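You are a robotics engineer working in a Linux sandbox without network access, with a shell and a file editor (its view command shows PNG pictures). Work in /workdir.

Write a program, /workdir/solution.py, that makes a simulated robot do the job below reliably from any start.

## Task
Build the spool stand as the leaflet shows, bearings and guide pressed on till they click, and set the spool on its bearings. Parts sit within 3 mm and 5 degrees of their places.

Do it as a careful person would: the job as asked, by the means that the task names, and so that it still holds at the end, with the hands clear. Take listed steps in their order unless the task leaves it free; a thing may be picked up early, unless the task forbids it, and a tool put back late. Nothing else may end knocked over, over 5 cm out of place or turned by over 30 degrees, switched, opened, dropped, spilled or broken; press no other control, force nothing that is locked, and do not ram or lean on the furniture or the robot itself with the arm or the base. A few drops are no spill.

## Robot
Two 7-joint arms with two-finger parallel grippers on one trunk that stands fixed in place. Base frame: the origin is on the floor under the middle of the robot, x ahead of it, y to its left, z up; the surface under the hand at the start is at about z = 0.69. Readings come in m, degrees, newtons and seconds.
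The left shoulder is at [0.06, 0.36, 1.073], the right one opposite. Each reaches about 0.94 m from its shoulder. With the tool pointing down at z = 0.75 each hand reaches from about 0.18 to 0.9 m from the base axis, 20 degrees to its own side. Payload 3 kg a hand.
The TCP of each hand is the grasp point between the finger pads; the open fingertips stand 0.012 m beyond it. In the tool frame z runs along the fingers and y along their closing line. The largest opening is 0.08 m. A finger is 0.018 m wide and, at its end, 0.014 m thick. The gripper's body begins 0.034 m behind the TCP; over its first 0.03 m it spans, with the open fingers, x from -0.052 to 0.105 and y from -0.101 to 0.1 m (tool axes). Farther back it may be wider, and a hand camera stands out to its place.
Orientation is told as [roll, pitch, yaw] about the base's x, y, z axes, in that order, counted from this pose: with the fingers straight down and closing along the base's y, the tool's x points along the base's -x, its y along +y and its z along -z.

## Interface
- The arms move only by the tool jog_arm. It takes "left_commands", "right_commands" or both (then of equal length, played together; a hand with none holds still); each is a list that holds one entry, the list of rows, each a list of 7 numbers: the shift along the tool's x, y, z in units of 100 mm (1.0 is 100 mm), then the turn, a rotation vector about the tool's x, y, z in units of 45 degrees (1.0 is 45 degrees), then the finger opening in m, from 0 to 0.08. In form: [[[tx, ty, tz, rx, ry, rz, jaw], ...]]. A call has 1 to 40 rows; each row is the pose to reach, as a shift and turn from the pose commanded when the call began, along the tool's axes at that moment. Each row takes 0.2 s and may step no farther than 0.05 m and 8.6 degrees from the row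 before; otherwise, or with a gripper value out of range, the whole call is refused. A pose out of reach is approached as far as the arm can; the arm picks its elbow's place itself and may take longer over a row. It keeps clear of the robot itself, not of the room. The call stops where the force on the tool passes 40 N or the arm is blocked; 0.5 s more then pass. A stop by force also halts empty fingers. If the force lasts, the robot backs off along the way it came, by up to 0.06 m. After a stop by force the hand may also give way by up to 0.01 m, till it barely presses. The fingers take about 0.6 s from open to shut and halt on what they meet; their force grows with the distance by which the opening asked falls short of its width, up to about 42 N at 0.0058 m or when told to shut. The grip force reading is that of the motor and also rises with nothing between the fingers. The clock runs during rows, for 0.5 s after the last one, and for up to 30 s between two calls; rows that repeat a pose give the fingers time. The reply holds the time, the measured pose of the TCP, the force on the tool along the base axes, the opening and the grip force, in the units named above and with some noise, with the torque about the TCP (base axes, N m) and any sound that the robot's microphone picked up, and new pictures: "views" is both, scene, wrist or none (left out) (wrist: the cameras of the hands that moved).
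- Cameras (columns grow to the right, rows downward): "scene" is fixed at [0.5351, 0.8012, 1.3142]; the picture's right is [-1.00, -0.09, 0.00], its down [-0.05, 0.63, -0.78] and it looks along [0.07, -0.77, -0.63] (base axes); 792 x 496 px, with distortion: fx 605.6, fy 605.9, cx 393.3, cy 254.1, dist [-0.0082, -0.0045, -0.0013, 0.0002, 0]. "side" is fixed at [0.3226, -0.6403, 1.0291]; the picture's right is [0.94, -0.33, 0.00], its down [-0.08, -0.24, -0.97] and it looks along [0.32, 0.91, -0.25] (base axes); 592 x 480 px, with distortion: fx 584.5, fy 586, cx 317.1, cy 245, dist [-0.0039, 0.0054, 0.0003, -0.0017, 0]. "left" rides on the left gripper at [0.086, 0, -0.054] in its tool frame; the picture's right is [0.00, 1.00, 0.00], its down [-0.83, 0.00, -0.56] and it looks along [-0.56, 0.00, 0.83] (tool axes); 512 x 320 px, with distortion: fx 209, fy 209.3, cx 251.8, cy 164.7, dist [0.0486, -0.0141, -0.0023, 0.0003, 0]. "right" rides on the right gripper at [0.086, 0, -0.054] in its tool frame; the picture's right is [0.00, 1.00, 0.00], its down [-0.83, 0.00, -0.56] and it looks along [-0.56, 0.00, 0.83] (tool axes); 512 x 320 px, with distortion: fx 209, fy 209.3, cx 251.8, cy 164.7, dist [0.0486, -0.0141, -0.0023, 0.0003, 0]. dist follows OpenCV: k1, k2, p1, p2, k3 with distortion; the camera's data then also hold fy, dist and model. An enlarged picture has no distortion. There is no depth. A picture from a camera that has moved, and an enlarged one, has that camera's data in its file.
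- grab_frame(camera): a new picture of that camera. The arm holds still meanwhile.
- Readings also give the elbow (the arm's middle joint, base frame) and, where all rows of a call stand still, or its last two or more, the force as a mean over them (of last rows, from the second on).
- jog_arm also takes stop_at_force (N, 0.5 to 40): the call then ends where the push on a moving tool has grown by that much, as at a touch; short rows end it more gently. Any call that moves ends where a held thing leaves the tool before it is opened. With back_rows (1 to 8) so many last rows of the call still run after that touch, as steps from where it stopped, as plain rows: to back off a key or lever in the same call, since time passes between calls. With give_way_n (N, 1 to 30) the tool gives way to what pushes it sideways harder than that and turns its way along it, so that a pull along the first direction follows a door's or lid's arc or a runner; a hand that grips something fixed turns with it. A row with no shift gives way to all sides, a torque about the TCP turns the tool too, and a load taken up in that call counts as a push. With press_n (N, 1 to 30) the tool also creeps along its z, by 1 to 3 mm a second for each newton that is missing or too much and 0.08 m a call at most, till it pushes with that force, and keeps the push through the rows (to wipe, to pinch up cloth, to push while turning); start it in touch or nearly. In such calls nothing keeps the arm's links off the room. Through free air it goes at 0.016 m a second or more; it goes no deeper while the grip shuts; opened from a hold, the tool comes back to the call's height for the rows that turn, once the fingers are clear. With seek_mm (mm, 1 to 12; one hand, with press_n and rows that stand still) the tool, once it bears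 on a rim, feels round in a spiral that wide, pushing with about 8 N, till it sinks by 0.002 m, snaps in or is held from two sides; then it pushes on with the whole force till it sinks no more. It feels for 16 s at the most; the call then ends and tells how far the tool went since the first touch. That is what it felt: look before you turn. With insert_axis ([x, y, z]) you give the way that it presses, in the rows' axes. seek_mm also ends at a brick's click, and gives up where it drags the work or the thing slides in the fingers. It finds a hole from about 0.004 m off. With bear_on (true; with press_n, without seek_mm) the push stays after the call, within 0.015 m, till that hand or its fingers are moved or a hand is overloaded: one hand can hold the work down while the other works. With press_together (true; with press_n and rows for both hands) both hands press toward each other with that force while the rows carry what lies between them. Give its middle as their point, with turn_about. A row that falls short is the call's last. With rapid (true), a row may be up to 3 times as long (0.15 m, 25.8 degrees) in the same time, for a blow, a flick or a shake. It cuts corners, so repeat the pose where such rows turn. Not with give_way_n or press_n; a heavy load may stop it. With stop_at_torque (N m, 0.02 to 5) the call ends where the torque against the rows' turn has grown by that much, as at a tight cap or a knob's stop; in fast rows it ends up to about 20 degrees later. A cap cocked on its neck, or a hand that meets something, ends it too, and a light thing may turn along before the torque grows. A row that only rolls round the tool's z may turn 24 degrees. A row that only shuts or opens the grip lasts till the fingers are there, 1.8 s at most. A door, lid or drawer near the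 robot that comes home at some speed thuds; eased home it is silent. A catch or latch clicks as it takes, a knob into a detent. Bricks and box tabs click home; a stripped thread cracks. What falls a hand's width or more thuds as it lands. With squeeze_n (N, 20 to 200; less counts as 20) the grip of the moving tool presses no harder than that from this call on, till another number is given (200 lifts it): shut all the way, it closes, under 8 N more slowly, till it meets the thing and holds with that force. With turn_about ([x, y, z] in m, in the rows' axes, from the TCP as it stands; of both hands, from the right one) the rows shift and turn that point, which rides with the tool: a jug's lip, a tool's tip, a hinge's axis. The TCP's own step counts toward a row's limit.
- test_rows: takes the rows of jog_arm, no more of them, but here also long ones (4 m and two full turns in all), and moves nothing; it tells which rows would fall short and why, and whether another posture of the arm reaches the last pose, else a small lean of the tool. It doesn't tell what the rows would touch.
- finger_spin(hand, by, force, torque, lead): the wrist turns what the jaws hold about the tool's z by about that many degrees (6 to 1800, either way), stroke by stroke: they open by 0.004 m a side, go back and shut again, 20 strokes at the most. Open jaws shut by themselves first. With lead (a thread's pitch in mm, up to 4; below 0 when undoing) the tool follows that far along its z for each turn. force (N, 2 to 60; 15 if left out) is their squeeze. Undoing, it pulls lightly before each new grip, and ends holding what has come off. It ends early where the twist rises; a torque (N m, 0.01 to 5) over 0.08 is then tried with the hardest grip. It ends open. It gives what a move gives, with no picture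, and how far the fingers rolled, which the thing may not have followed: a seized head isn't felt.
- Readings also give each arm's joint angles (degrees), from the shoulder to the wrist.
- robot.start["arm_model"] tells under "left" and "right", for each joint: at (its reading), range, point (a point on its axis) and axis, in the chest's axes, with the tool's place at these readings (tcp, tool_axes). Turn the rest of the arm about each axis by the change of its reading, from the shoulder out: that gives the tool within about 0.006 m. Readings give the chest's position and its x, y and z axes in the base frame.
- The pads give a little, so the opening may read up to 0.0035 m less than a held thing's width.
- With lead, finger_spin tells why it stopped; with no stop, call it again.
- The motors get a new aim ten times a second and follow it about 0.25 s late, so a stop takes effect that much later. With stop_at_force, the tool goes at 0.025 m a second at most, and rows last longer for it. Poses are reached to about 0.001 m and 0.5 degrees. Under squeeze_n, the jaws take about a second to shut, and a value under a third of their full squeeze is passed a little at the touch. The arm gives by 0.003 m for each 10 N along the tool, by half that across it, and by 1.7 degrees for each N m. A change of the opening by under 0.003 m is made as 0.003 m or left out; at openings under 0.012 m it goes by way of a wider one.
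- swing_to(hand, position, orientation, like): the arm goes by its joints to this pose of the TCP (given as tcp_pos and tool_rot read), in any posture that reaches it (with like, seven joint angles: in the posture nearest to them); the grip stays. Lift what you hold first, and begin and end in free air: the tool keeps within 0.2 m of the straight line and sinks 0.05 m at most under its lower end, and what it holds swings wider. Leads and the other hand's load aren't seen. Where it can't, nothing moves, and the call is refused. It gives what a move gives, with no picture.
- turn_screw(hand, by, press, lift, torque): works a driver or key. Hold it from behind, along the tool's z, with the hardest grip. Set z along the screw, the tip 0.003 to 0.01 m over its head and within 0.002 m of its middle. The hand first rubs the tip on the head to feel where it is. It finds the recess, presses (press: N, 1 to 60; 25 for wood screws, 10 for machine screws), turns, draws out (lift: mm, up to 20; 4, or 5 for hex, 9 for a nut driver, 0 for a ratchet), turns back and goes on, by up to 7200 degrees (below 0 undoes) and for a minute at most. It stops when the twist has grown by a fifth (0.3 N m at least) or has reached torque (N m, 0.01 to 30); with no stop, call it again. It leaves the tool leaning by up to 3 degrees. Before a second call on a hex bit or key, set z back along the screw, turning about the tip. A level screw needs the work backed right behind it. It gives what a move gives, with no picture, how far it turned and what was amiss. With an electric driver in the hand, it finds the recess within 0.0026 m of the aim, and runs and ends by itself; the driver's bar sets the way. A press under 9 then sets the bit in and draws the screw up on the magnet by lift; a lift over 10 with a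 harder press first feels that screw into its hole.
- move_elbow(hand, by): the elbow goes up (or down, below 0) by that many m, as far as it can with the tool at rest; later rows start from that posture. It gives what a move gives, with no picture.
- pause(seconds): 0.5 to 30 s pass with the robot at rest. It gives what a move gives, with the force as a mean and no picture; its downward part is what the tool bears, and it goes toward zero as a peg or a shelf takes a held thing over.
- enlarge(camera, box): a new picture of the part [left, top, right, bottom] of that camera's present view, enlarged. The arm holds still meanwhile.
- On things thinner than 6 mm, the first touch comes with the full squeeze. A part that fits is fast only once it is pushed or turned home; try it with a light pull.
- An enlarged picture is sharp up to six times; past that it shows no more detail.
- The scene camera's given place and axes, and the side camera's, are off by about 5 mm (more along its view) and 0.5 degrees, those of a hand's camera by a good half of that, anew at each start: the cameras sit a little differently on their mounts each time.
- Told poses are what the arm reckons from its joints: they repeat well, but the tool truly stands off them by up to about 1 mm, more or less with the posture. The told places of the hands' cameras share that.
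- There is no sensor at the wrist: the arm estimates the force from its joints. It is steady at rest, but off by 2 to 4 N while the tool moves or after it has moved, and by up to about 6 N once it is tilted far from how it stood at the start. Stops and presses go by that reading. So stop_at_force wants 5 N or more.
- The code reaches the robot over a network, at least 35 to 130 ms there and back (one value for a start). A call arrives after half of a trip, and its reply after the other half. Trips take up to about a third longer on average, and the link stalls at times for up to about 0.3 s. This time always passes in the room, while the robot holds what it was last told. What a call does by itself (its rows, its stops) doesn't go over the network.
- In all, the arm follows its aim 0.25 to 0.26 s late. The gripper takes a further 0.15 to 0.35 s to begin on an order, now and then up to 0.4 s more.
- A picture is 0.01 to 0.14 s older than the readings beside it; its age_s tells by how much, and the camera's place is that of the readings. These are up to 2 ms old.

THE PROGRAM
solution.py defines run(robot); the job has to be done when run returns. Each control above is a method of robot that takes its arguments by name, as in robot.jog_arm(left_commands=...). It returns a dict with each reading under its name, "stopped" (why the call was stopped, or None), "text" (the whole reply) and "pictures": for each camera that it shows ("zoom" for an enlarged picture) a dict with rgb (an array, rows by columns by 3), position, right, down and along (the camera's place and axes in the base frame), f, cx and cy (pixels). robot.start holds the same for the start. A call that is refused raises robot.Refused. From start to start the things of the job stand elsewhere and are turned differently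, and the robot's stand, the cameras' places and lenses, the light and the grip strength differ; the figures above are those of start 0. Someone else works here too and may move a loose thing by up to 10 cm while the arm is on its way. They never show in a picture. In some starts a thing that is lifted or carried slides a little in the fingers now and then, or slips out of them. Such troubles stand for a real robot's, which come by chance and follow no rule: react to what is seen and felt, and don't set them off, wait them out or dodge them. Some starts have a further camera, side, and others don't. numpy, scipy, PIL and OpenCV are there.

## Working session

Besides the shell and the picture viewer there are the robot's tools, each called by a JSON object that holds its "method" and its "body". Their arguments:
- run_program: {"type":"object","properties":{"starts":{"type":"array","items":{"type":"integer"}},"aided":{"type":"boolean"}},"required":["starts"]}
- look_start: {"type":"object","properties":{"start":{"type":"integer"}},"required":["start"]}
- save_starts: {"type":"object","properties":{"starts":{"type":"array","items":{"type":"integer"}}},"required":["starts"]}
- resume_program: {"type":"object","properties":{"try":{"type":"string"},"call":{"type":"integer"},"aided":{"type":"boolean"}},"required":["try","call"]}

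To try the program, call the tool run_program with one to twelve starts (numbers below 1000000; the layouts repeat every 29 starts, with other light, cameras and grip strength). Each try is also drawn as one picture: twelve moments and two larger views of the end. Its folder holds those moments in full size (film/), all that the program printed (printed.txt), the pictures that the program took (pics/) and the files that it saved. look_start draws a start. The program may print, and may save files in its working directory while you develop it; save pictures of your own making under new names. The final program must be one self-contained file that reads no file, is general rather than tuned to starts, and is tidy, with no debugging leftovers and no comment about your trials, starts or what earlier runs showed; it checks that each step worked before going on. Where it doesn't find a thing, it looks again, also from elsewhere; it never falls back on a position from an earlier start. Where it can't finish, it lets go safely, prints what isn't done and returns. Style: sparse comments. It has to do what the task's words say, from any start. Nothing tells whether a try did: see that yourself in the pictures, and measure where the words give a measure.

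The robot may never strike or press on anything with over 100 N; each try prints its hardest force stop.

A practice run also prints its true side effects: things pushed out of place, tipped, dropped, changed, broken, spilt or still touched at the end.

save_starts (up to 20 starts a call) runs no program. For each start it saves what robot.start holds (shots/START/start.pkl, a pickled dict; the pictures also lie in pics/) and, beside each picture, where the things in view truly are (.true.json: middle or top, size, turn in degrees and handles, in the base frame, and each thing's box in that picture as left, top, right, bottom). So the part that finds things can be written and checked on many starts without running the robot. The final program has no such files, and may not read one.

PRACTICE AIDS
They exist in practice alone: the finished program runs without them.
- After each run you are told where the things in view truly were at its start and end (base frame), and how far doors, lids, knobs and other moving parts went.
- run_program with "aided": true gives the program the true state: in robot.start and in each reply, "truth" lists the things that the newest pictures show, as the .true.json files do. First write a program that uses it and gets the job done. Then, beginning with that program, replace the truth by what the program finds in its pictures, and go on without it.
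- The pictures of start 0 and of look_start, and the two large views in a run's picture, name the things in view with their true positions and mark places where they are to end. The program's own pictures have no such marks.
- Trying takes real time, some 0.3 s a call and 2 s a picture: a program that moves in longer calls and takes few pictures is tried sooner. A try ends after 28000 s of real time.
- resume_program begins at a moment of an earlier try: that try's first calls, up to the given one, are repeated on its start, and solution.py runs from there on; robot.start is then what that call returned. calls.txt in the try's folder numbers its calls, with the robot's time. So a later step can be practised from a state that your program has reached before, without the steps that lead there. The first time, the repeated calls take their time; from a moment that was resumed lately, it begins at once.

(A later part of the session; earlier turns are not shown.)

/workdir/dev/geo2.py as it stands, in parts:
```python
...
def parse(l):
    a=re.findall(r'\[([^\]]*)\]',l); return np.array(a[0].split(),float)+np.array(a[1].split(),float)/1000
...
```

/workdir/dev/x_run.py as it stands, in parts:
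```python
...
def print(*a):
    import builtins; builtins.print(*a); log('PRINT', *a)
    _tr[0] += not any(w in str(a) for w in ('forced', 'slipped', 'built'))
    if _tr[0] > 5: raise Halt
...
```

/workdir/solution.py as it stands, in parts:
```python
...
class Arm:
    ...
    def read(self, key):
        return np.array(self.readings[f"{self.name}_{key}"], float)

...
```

{"method": "run_program", "body": {"starts": [161,162,163,164,165,166,167,168,169,170]}}

```text
start 161: the program ran to its end; ended at 726 s after 312 calls; force stops 0; side effects: none; picture: runs/078_start161/film.png
truly, at the start (base frame, m): stand base middle [0.731, 0.044, 0.698], turned 22.0 degrees; side frame middle [0.587, 0.303, 0.699], turned 114.0 degrees; side frame middle [0.724, 0.253, 0.699], turned -80.0 degrees; sample spool middle [0.766, -0.084, 0.766], turned -4.0 degrees; ball bearing middle [0.599, 0.161, 0.705], turned -97.0 degrees; ball bearing middle [0.593, 0.108, 0.705], turned -97.0 degrees; ball bearing middle [0.587, 0.056, 0.705], turned -97.0 degrees; ball bearing middle [0.581, 0.003, 0.705], turned -97.0 degrees; filament guide middle [0.575, -0.05, 0.733], turned -97.0 degrees; peg board middle [0.587, 0.056, 0.699], turned -97.0 degrees; spool cradle middle [0.766, -0.084, 0.698], turned -4.0 degrees
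truly, at the end (base frame, m): stand base middle [0.699, 0.329, 0.698], turned 17.0 degrees; side frame middle [0.68, 0.347, 0.721], turned 17.0 degrees; side frame middle [0.695, 0.302, 0.721], turned -163.0 degrees; sample spool middle [0.688, 0.325, 0.793], turned 17.0 degrees; ball bearing middle [0.641, 0.331, 0.724], turned -163.0 degrees; ball bearing middle [0.722, 0.356, 0.724], turned -163.0 degrees; ball bearing middle [0.733, 0.319, 0.724], turned -163.0 degrees; ball bearing middle [0.653, 0.294, 0.724], turned -163.0 degrees; filament guide middle [0.766, 0.349, 0.735], turned -162.0 degrees
The stand is built and carries the spool.

start 162: the program ran to its end; ended at 728 s after 308 calls; force stops 0; side effects: none; picture: runs/078_start162/film.png
truly, at the start (base frame, m): stand base middle [0.758, -0.029, 0.698], turned -36.0 degrees; side frame middle [0.571, 0.193, 0.699], turned -99.0 degrees; side frame middle [0.738, 0.217, 0.699], turned -72.0 degrees; sample spool middle [0.757, -0.187, 0.766], turned -29.0 degrees; ball bearing middle [0.625, 0.007, 0.705], turned -98.0 degrees; ball bearing middle [0.618, -0.046, 0.705], turned -98.0 degrees; ball bearing middle [0.61, -0.098, 0.705], turned -98.0 degrees; ball bearing middle [0.603, -0.151, 0.705], turned -98.0 degrees; filament guide middle [0.595, -0.203, 0.733], turned -98.0 degrees; peg board middle [0.61, -0.098, 0.699], turned -98.0 degrees; spool cradle middle [0.757, -0.187, 0.698], turned -29.0 degrees
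truly, at the end (base frame, m): stand base middle [0.7, 0.21, 0.698], turned -38.0 degrees; side frame middle [0.677, 0.199, 0.721], turned 142.0 degrees; side frame middle [0.706, 0.236, 0.721], turned -38.0 degrees; sample spool middle [0.692, 0.218, 0.793], turned -38.0 degrees; ball bearing middle [0.67, 0.259, 0.724], turned -38.0 degrees; ball bearing middle [0.736, 0.207, 0.724], turned -38.0 degrees; ball bearing middle [0.712, 0.176, 0.724], turned 141.0 degrees; ball bearing middle [0.646, 0.228, 0.724], turned 142.0 degrees; filament guide middle [0.756, 0.167, 0.735], turned -39.0 degrees
The stand is built and carries the spool.

start 163: the program ran to its end; ended at 716 s after 312 calls; force stops 0; side effects: none; picture: runs/078_start163/film.png
truly, at the start (base frame, m): stand base middle [0.739, 0.076, 0.698], turned -165.0 degrees; side frame middle [0.772, 0.248, 0.699], turned -86.0 degrees; side frame middle [0.648, 0.301, 0.699], turned -67.0 degrees; sample spool middle [0.753, -0.048, 0.766], turned -14.0 degrees; ball bearing middle [0.604, 0.12, 0.705], turned -93.0 degrees; ball bearing middle [0.602, 0.067, 0.705], turned -93.0 degrees; ball bearing middle [0.599, 0.014, 0.705], turned -93.0 degrees; ball bearing middle [0.596, -0.038, 0.705], turned -93.0 degrees; filament guide middle [0.593, -0.091, 0.733], turned -93.0 degrees; spool cradle middle [0.753, -0.048, 0.698], turned -14.0 degrees; peg board middle [0.599, 0.014, 0.699], turned -93.0 degrees; roller middle [0.815, -0.539, 0.749], turned -90.0 degrees
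truly, at the end (base frame, m): stand base middle [0.73, 0.316, 0.698], turned -146.0 degrees; side frame middle [0.726, 0.342, 0.721], turned 34.0 degrees; side frame middle [0.752, 0.303, 0.721], turned -146.0 degrees; sample spool middle [0.739, 0.323, 0.793], turned 34.0 degrees; ball bearing middle [0.785, 0.33, 0.724], turned -147.0 degrees; ball bearing middle [0.715, 0.283, 0.724], turned -147.0 degrees; ball bearing middle [0.694, 0.315, 0.724], turned 33.0 degrees; ball bearing middle [0.763, 0.362, 0.724], turned 34.0 degrees; filament guide middle [0.672, 0.277, 0.735], turned -147.0 degrees
The stand is built and carries the spool.

start 164: the program ran to its end; ended at 705 s after 300 calls; force stops 0; side effects: none; picture: runs/078_start164/film.png
truly, at the start (base frame, m): stand base middle [0.818, 0.196, 0.698], turned 108.0 degrees; side frame middle [0.618, 0.299, 0.699], turned -107.0 degrees; side frame middle [0.707, 0.276, 0.699], turned 87.0 degrees; sample spool middle [0.819, -0.039, 0.766], turned 4.0 degrees; ball bearing middle [0.635, 0.161, 0.705], turned -74.0 degrees; ball bearing middle [0.65, 0.11, 0.705], turned -74.0 degrees; ball bearing middle [0.665, 0.059, 0.705], turned -74.0 degrees; ball bearing middle [0.679, 0.008, 0.705], turned -74.0 degrees; filament guide middle [0.694, -0.043, 0.733], turned -74.0 degrees; peg board middle [0.665, 0.059, 0.699], turned -74.0 degrees; spool cradle middle [0.819, -0.039, 0.698], turned 4.0 degrees
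truly, at the end (base frame, m): stand base middle [0.685, 0.305, 0.698], turned 106.0 degrees; side frame middle [0.666, 0.287, 0.721], turned 106.0 degrees; side frame middle [0.711, 0.3, 0.721], turned -74.0 degrees; sample spool middle [0.689, 0.294, 0.793], turned -73.0 degrees; ball bearing middle [0.682, 0.248, 0.724], turned 106.0 degrees; ball bearing middle [0.658, 0.328, 0.724], turned 106.0 degrees; ball bearing middle [0.696, 0.34, 0.724], turned 105.0 degrees; ball bearing middle [0.719, 0.259, 0.724], turned 106.0 degrees; filament guide middle [0.666, 0.372, 0.735], turned -74.0 degrees
The stand is built and carries the spool.

start 165: the program ran to its end; ended at 792 s after 343 calls; force stops 0; side effects: none; picture: runs/078_start165/film.png
truly, at the start (base frame, m): stand base middle [0.698, 0.027, 0.698], turned 23.0 degrees; side frame middle [0.608, 0.337, 0.699], turned -94.0 degrees; side frame middle [0.649, 0.198, 0.699], turned -43.0 degrees; sample spool middle [0.645, -0.133, 0.766], turned 11.0 degrees; ball bearing middle [0.518, 0.059, 0.705], turned -87.0 degrees; ball bearing middle [0.521, 0.006, 0.705], turned -87.0 degrees; ball bearing middle [0.524, -0.047, 0.705], turned -87.0 degrees; ball bearing middle [0.527, -0.1, 0.705], turned -87.0 degrees; filament guide middle [0.529, -0.153, 0.733], turned -87.0 degrees; spool cradle middle [0.645, -0.133, 0.698], turned 11.0 degrees; peg board middle [0.524, -0.047, 0.699], turned -87.0 degrees; roller middle [0.765, -0.539, 0.749], turned -90.0 degrees
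truly, at the end (base frame, m): stand base middle [0.633, 0.17, 0.698], turned 19.0 degrees; side frame middle [0.614, 0.189, 0.721], turned 19.0 degrees; side frame middle [0.63, 0.144, 0.721], turned -161.0 degrees; sample spool middle [0.622, 0.167, 0.793], turned 19.0 degrees; ball bearing middle [0.576, 0.171, 0.724], turned 19.0 degrees; ball bearing middle [0.655, 0.199, 0.724], turned 19.0 degrees; ball bearing middle [0.668, 0.162, 0.724], turned -161.0 degrees; ball bearing middle [0.589, 0.134, 0.724], turned -161.0 degrees; filament guide middle [0.699, 0.194, 0.735], turned 19.0 degrees; roller middle [0.765, -0.539, 0.749], turned -90.0 degrees
truly, parts that move: spare teaching panel stop button slides from 0 (shut) to 5 (open) mm: 0 at the start, 0 to 0 on the way, 0 at the end
the second frame: the frame is not where it was
The stand is built and carries the spool.

start 166: the program ran to its end; ended at 1487 s after 645 calls; force stops 0; side effects: none; picture: runs/078_start166/film.png
truly, at the start (base frame, m): stand base middle [0.725, 0.087, 0.698], turned -73.0 degrees; side frame middle [0.501, 0.276, 0.699], turned -94.0 degrees; side frame middle [0.639, 0.319, 0.699], turned 87.0 degrees; sample spool middle [0.711, -0.074, 0.766], turned -12.0 degrees; ball bearing middle [0.592, 0.048, 0.705], turned -110.0 degrees; ball bearing middle [0.574, -0.002, 0.705], turned -110.0 degrees; ball bearing middle [0.556, -0.052, 0.705], turned -110.0 degrees; ball bearing middle [0.538, -0.101, 0.705], turned -110.0 degrees; filament guide middle [0.52, -0.151, 0.733], turned -110.0 degrees; peg board middle [0.556, -0.052, 0.699], turned -110.0 degrees; spool cradle middle [0.711, -0.074, 0.698], turned -12.0 degrees
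truly, at the end (base frame, m): stand base middle [0.637, 0.192, 0.698], turned -76.0 degrees; side frame middle [0.657, 0.209, 0.721], turned -76.0 degrees; side frame middle [0.611, 0.198, 0.721], turned 103.0 degrees; sample spool middle [0.633, 0.203, 0.793], turned -76.0 degrees; ball bearing middle [0.624, 0.158, 0.724], turned -77.0 degrees; ball bearing middle [0.605, 0.24, 0.724], turned -77.0 degrees; ball bearing middle [0.643, 0.249, 0.724], turned -77.0 degrees; ball bearing middle [0.663, 0.167, 0.724], turned -88.0 degrees; filament guide middle [0.653, 0.124, 0.735], turned -77.0 degrees; roller middle [0.765, -0.539, 0.749], turned -90.0 degrees
truly, parts that move: spare teaching panel stop button slides from 0 (shut) to 5 (open) mm: 0 at the start, 0 to 0 on the way, 0 at the end
the first frame: the frame is not where it was
the first frame: the frame slipped out of the left hand
the first frame: the right hand did not get hold of the frame
the first frame: the frame slipped out of the left hand
the first frame: the frame slipped out of the left hand
The stand is built and carries the spool.

start 167: the program ran to its end; ended at 992 s after 400 calls; force stops 0; side effects: none; picture: runs/078_start167/film.png
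truly, at the start (base frame, m): stand base middle [0.791, 0.024, 0.698], turned 108.0 degrees; side frame middle [0.719, 0.351, 0.699], turned -83.0 degrees; side frame middle [0.819, 0.211, 0.699], turned -16.0 degrees; sample spool middle [0.861, -0.14, 0.766], turned -1.0 degrees; ball bearing middle [0.658, 0.03, 0.705], turned -93.0 degrees; ball bearing middle [0.656, -0.023, 0.705], turned -93.0 degrees; ball bearing middle [0.653, -0.076, 0.705], turned -93.0 degrees; ball bearing middle [0.651, -0.129, 0.705], turned -93.0 degrees; filament guide middle [0.648, -0.182, 0.733], turned -93.0 degrees; peg board middle [0.653, -0.076, 0.699], turned -93.0 degrees; spool cradle middle [0.861, -0.14, 0.698], turned -1.0 degrees
truly, at the end (base frame, m): stand base middle [0.724, 0.181, 0.698], turned 112.0 degrees; side frame middle [0.706, 0.162, 0.721], turned 112.0 degrees; side frame middle [0.75, 0.179, 0.721], turned -68.0 degrees; sample spool middle [0.728, 0.171, 0.793], turned 112.0 degrees; ball bearing middle [0.725, 0.124, 0.724], turned 111.0 degrees; ball bearing middle [0.694, 0.202, 0.724], turned 111.0 degrees; ball bearing middle [0.731, 0.217, 0.724], turned -67.0 degrees; ball bearing middle [0.762, 0.139, 0.724], turned -67.0 degrees; filament guide middle [0.698, 0.247, 0.735], turned -67.0 degrees
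the first frame: the frame is not where it was
The stand is built and carries the spool.

start 168: the program ran to its end; ended at 690 s after 307 calls; force stops 0; side effects: none; picture: runs/078_start168/film.png
truly, at the start (base frame, m): stand base middle [0.759, 0.142, 0.698], turned 161.0 degrees; side frame middle [0.605, 0.353, 0.699], turned 95.0 degrees; side frame middle [0.759, 0.288, 0.699], turned -146.0 degrees; sample spool middle [0.716, -0.013, 0.766], turned -26.0 degrees; ball bearing middle [0.564, 0.165, 0.705], turned -89.0 degrees; ball bearing middle [0.565, 0.112, 0.705], turned -89.0 degrees; ball bearing middle [0.565, 0.059, 0.705], turned -89.0 degrees; ball bearing middle [0.566, 0.006, 0.705], turned -89.0 degrees; filament guide middle [0.567, -0.047, 0.733], turned -89.0 degrees; spool cradle middle [0.716, -0.013, 0.698], turned -26.0 degrees; peg board middle [0.565, 0.059, 0.699], turned -89.0 degrees
truly, at the end (base frame, m): stand base middle [0.726, 0.264, 0.698], turned 157.0 degrees; side frame middle [0.729, 0.237, 0.721], turned 157.0 degrees; side frame middle [0.747, 0.281, 0.721], turned -23.0 degrees; sample spool middle [0.738, 0.259, 0.793], turned -23.0 degrees; ball bearing middle [0.769, 0.225, 0.724], turned -23.0 degrees; ball bearing middle [0.691, 0.257, 0.724], turned -23.0 degrees; ball bearing middle [0.707, 0.293, 0.724], turned -171.0 degrees; ball bearing middle [0.784, 0.261, 0.724], turned -23.0 degrees; filament guide middle [0.662, 0.291, 0.735], turned -22.0 degrees
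The stand is built and carries the spool.

start 169: the program ran to its end; ended at 708 s after 298 calls; force stops 0; side effects: none; picture: runs/078_start169/film.png
truly, at the start (base frame, m): stand base middle [0.814, 0.097, 0.698], turned -104.0 degrees; side frame middle [0.648, 0.334, 0.699], turned 66.0 degrees; side frame middle [0.778, 0.297, 0.699], turned 94.0 degrees; sample spool middle [0.795, -0.087, 0.766], turned 1.0 degrees; ball bearing middle [0.606, 0.173, 0.705], turned -91.0 degrees; ball bearing middle [0.605, 0.12, 0.705], turned -91.0 degrees; ball bearing middle [0.604, 0.067, 0.705], turned -91.0 degrees; ball bearing middle [0.603, 0.014, 0.705], turned -91.0 degrees; filament guide middle [0.601, -0.039, 0.733], turned -91.0 degrees; peg board middle [0.604, 0.067, 0.699], turned -91.0 degrees; spool cradle middle [0.795, -0.087, 0.698], turned 1.0 degrees
truly, at the end (base frame, m): stand base middle [0.662, 0.31, 0.698], turned -95.0 degrees; side frame middle [0.687, 0.32, 0.721], turned -95.0 degrees; side frame middle [0.64, 0.324, 0.721], turned 85.0 degrees; sample spool middle [0.664, 0.322, 0.793], turned 85.0 degrees; ball bearing middle [0.686, 0.362, 0.724], turned 85.0 degrees; ball bearing middle [0.68, 0.278, 0.724], turned 85.0 degrees; ball bearing middle [0.64, 0.281, 0.724], turned -95.0 degrees; ball bearing middle [0.647, 0.365, 0.724], turned -95.0 degrees; filament guide middle [0.657, 0.24, 0.735], turned -95.0 degrees
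The stand is built and carries the spool.

start 170: the program ran to its end; ended at 854 s after 355 calls; force stops 0; side effects: none; picture: runs/078_start170/film.png
truly, at the start (base frame, m): stand base middle [0.782, 0.087, 0.698], turned 108.0 degrees; side frame middle [0.595, 0.349, 0.699], turned -70.0 degrees; side frame middle [0.645, 0.085, 0.699], turned -90.0 degrees; sample spool middle [0.762, -0.17, 0.766], turned 0.0 degrees; ball bearing middle [0.546, 0.029, 0.705], turned -91.0 degrees; ball bearing middle [0.546, -0.024, 0.705], turned -91.0 degrees; ball bearing middle [0.545, -0.077, 0.705], turned -91.0 degrees; ball bearing middle [0.544, -0.13, 0.705], turned -91.0 degrees; filament guide middle [0.544, -0.183, 0.733], turned -91.0 degrees; peg board middle [0.545, -0.077, 0.699], turned -91.0 degrees; spool cradle middle [0.762, -0.17, 0.698], turned 0.0 degrees
truly, at the end (base frame, m): stand base middle [0.708, 0.111, 0.698], turned 115.0 degrees; side frame middle [0.692, 0.09, 0.721], turned 115.0 degrees; side frame middle [0.734, 0.11, 0.721], turned -65.0 degrees; sample spool middle [0.713, 0.1, 0.793], turned -65.0 degrees; ball bearing middle [0.713, 0.053, 0.724], turned 114.0 degrees; ball bearing middle [0.678, 0.13, 0.724], turned 114.0 degrees; ball bearing middle [0.713, 0.146, 0.724], turned -67.0 degrees; ball bearing middle [0.748, 0.07, 0.724], turned -67.0 degrees; filament guide middle [0.679, 0.174, 0.735], turned -65.0 degrees
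the first frame: the frame is not where it was
The stand is built and carries the spool.
```

```bash
cd /workdir; md5sum solution.py dev/final_v3.py runs/078_start170/solution.py; python3 - <<'EOF'
import numpy as np
D={161:((.699,.329,17),[(.68,.347,17),(.695,.302,-163)],(.688,.325,17),(.766,.349,-162)),
162:((.7,.21,-38),[(.677,.199,142),(.706,.236,-38)],(.692,.218,-38),(.756,.167,-39)),
163:((.73,.316,-146),[(.726,.342,34),(.752,.303,-146)],(.739,.323,34),(.672,.277,-147)),
164:((.685,.305,106),[(.666,.287,106),(.711,.3,-74)],(.689,.294,-73),(.666,.372,-74)),
165:((.633,.17,19),[(.614,.189,19),(.63,.144,-161)],(.622,.167,19),(.699,.194,19)),
166:((.637,.192,-76),[(.657,.209,-76),(.611,.198,103)],(.633,.203,-76),(.653,.124,-77)),
167:((.724,.181,112),[(.706,.162,112),(.75,.179,-68)],(.728,.171,112),(.698,.247,-67)),
168:((.726,.264,157),[(.729,.237,157),(.747,.281,-23)],(.738,.259,-23),(.662,.291,-22)),
169:((.662,.31,-95),[(.687,.32,-95),(.64,.324,85)],(.664,.322,85),(.657,.24,-95)),
170:((.708,.111,115),[(.692,.09,115),(.734,.11,-65)],(.713,.1,-65),(.679,.174,-65))}
for n,(b,fr,sp,g) in D.items():
    a=np.radians(b[2]); R=np.array([[np.cos(a),np.sin(a)],[-np.sin(a),np.cos(a)]])
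    rel=lambda p:R@(np.array(p[:2])-b[:2])*1000; ang=lambda p:abs((p[2]-b[2]+90)%180-90)
    e=[np.linalg.norm(rel(f)-(-12,np.sign(rel(f)[1])*23.5)) for f in fr]+[np.linalg.norm(rel(sp)-(-12,0)),np.linalg.norm(rel(g)-(70,0))]
    print(n,'worst offset mm',round(max(e),1),'worst turn',max(map(ang,fr+[sp,g])))
EOF
```

```text
47b8378d95d8ef3cfb49865561cc63d7  solution.py
47b8378d95d8ef3cfb49865561cc63d7  dev/final_v3.py
47b8378d95d8ef3cfb49865561cc63d7  runs/078_start170/solution.py
161 worst offset mm 1.2 worst turn 1
162 worst offset mm 1.6 worst turn 1
163 worst offset mm 1.1 worst turn 1
164 worst offset mm 0.9 worst turn 1
165 worst offset mm 1.2 worst turn 0
166 worst offset mm 1.3 worst turn 1
167 worst offset mm 1.2 worst turn 1
168 worst offset mm 1.3 worst turn 1
169 worst offset mm 1.1 worst turn 0
170 worst offset mm 0.7 worst turn 0
```

View /workdir/runs/078_start166/film.png

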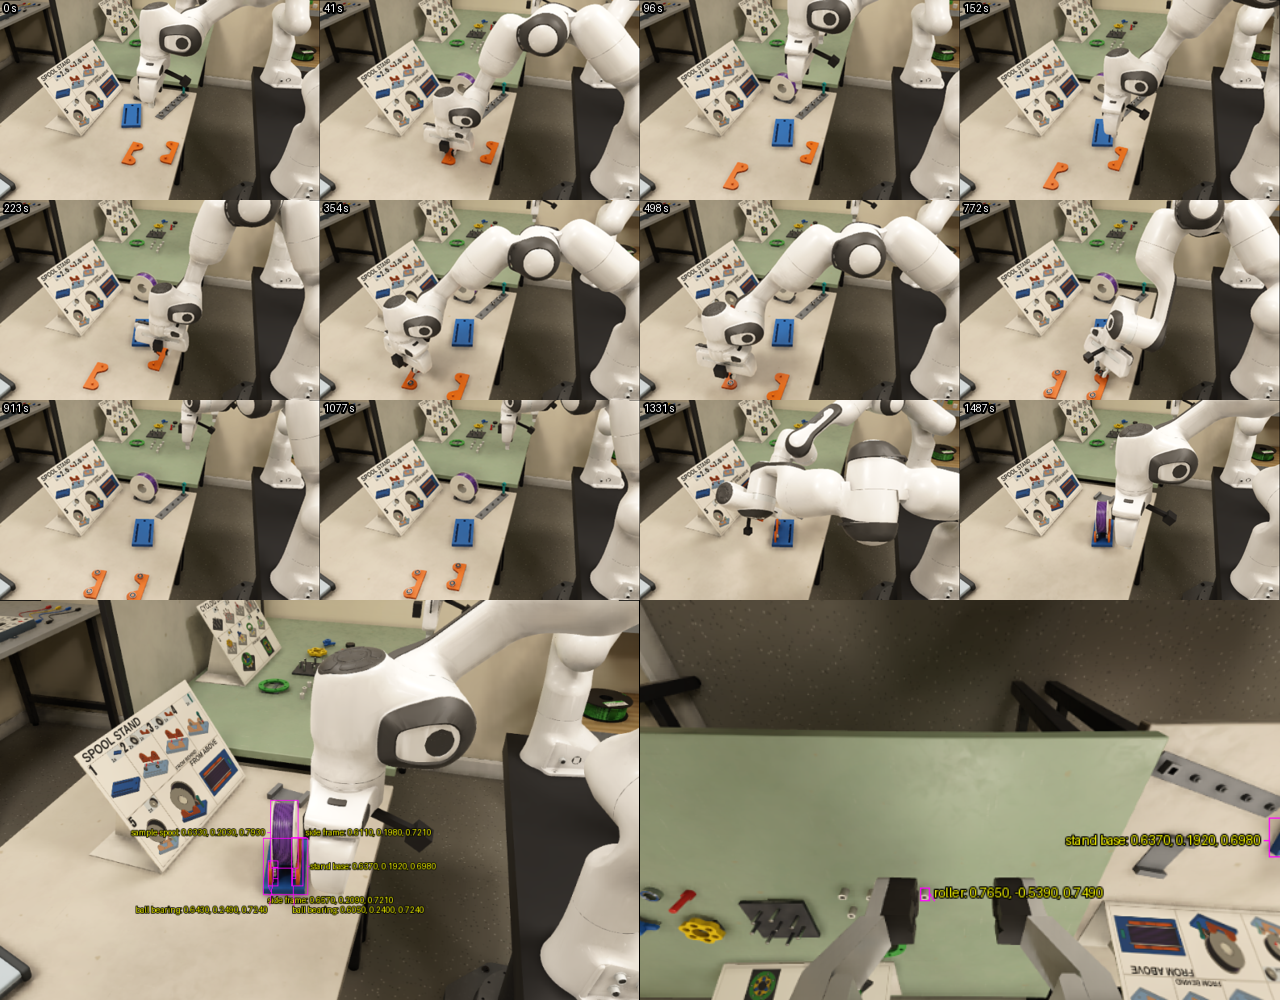

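```bash
cd /workdir && md5sum solution.py dev/final_v3.py && python3 -c "import ast;ast.parse(open('solution.py').read());print('parses')" && wc -l solution.py && grep -nE "open\(|pickle|truth|imwrite|\.save\(" solution.py | head
```

```text
47b8378d95d8ef3cfb49865561cc63d7  solution.py
47b8378d95d8ef3cfb49865561cc63d7  dev/final_v3.py
parses
1955 solution.py
```

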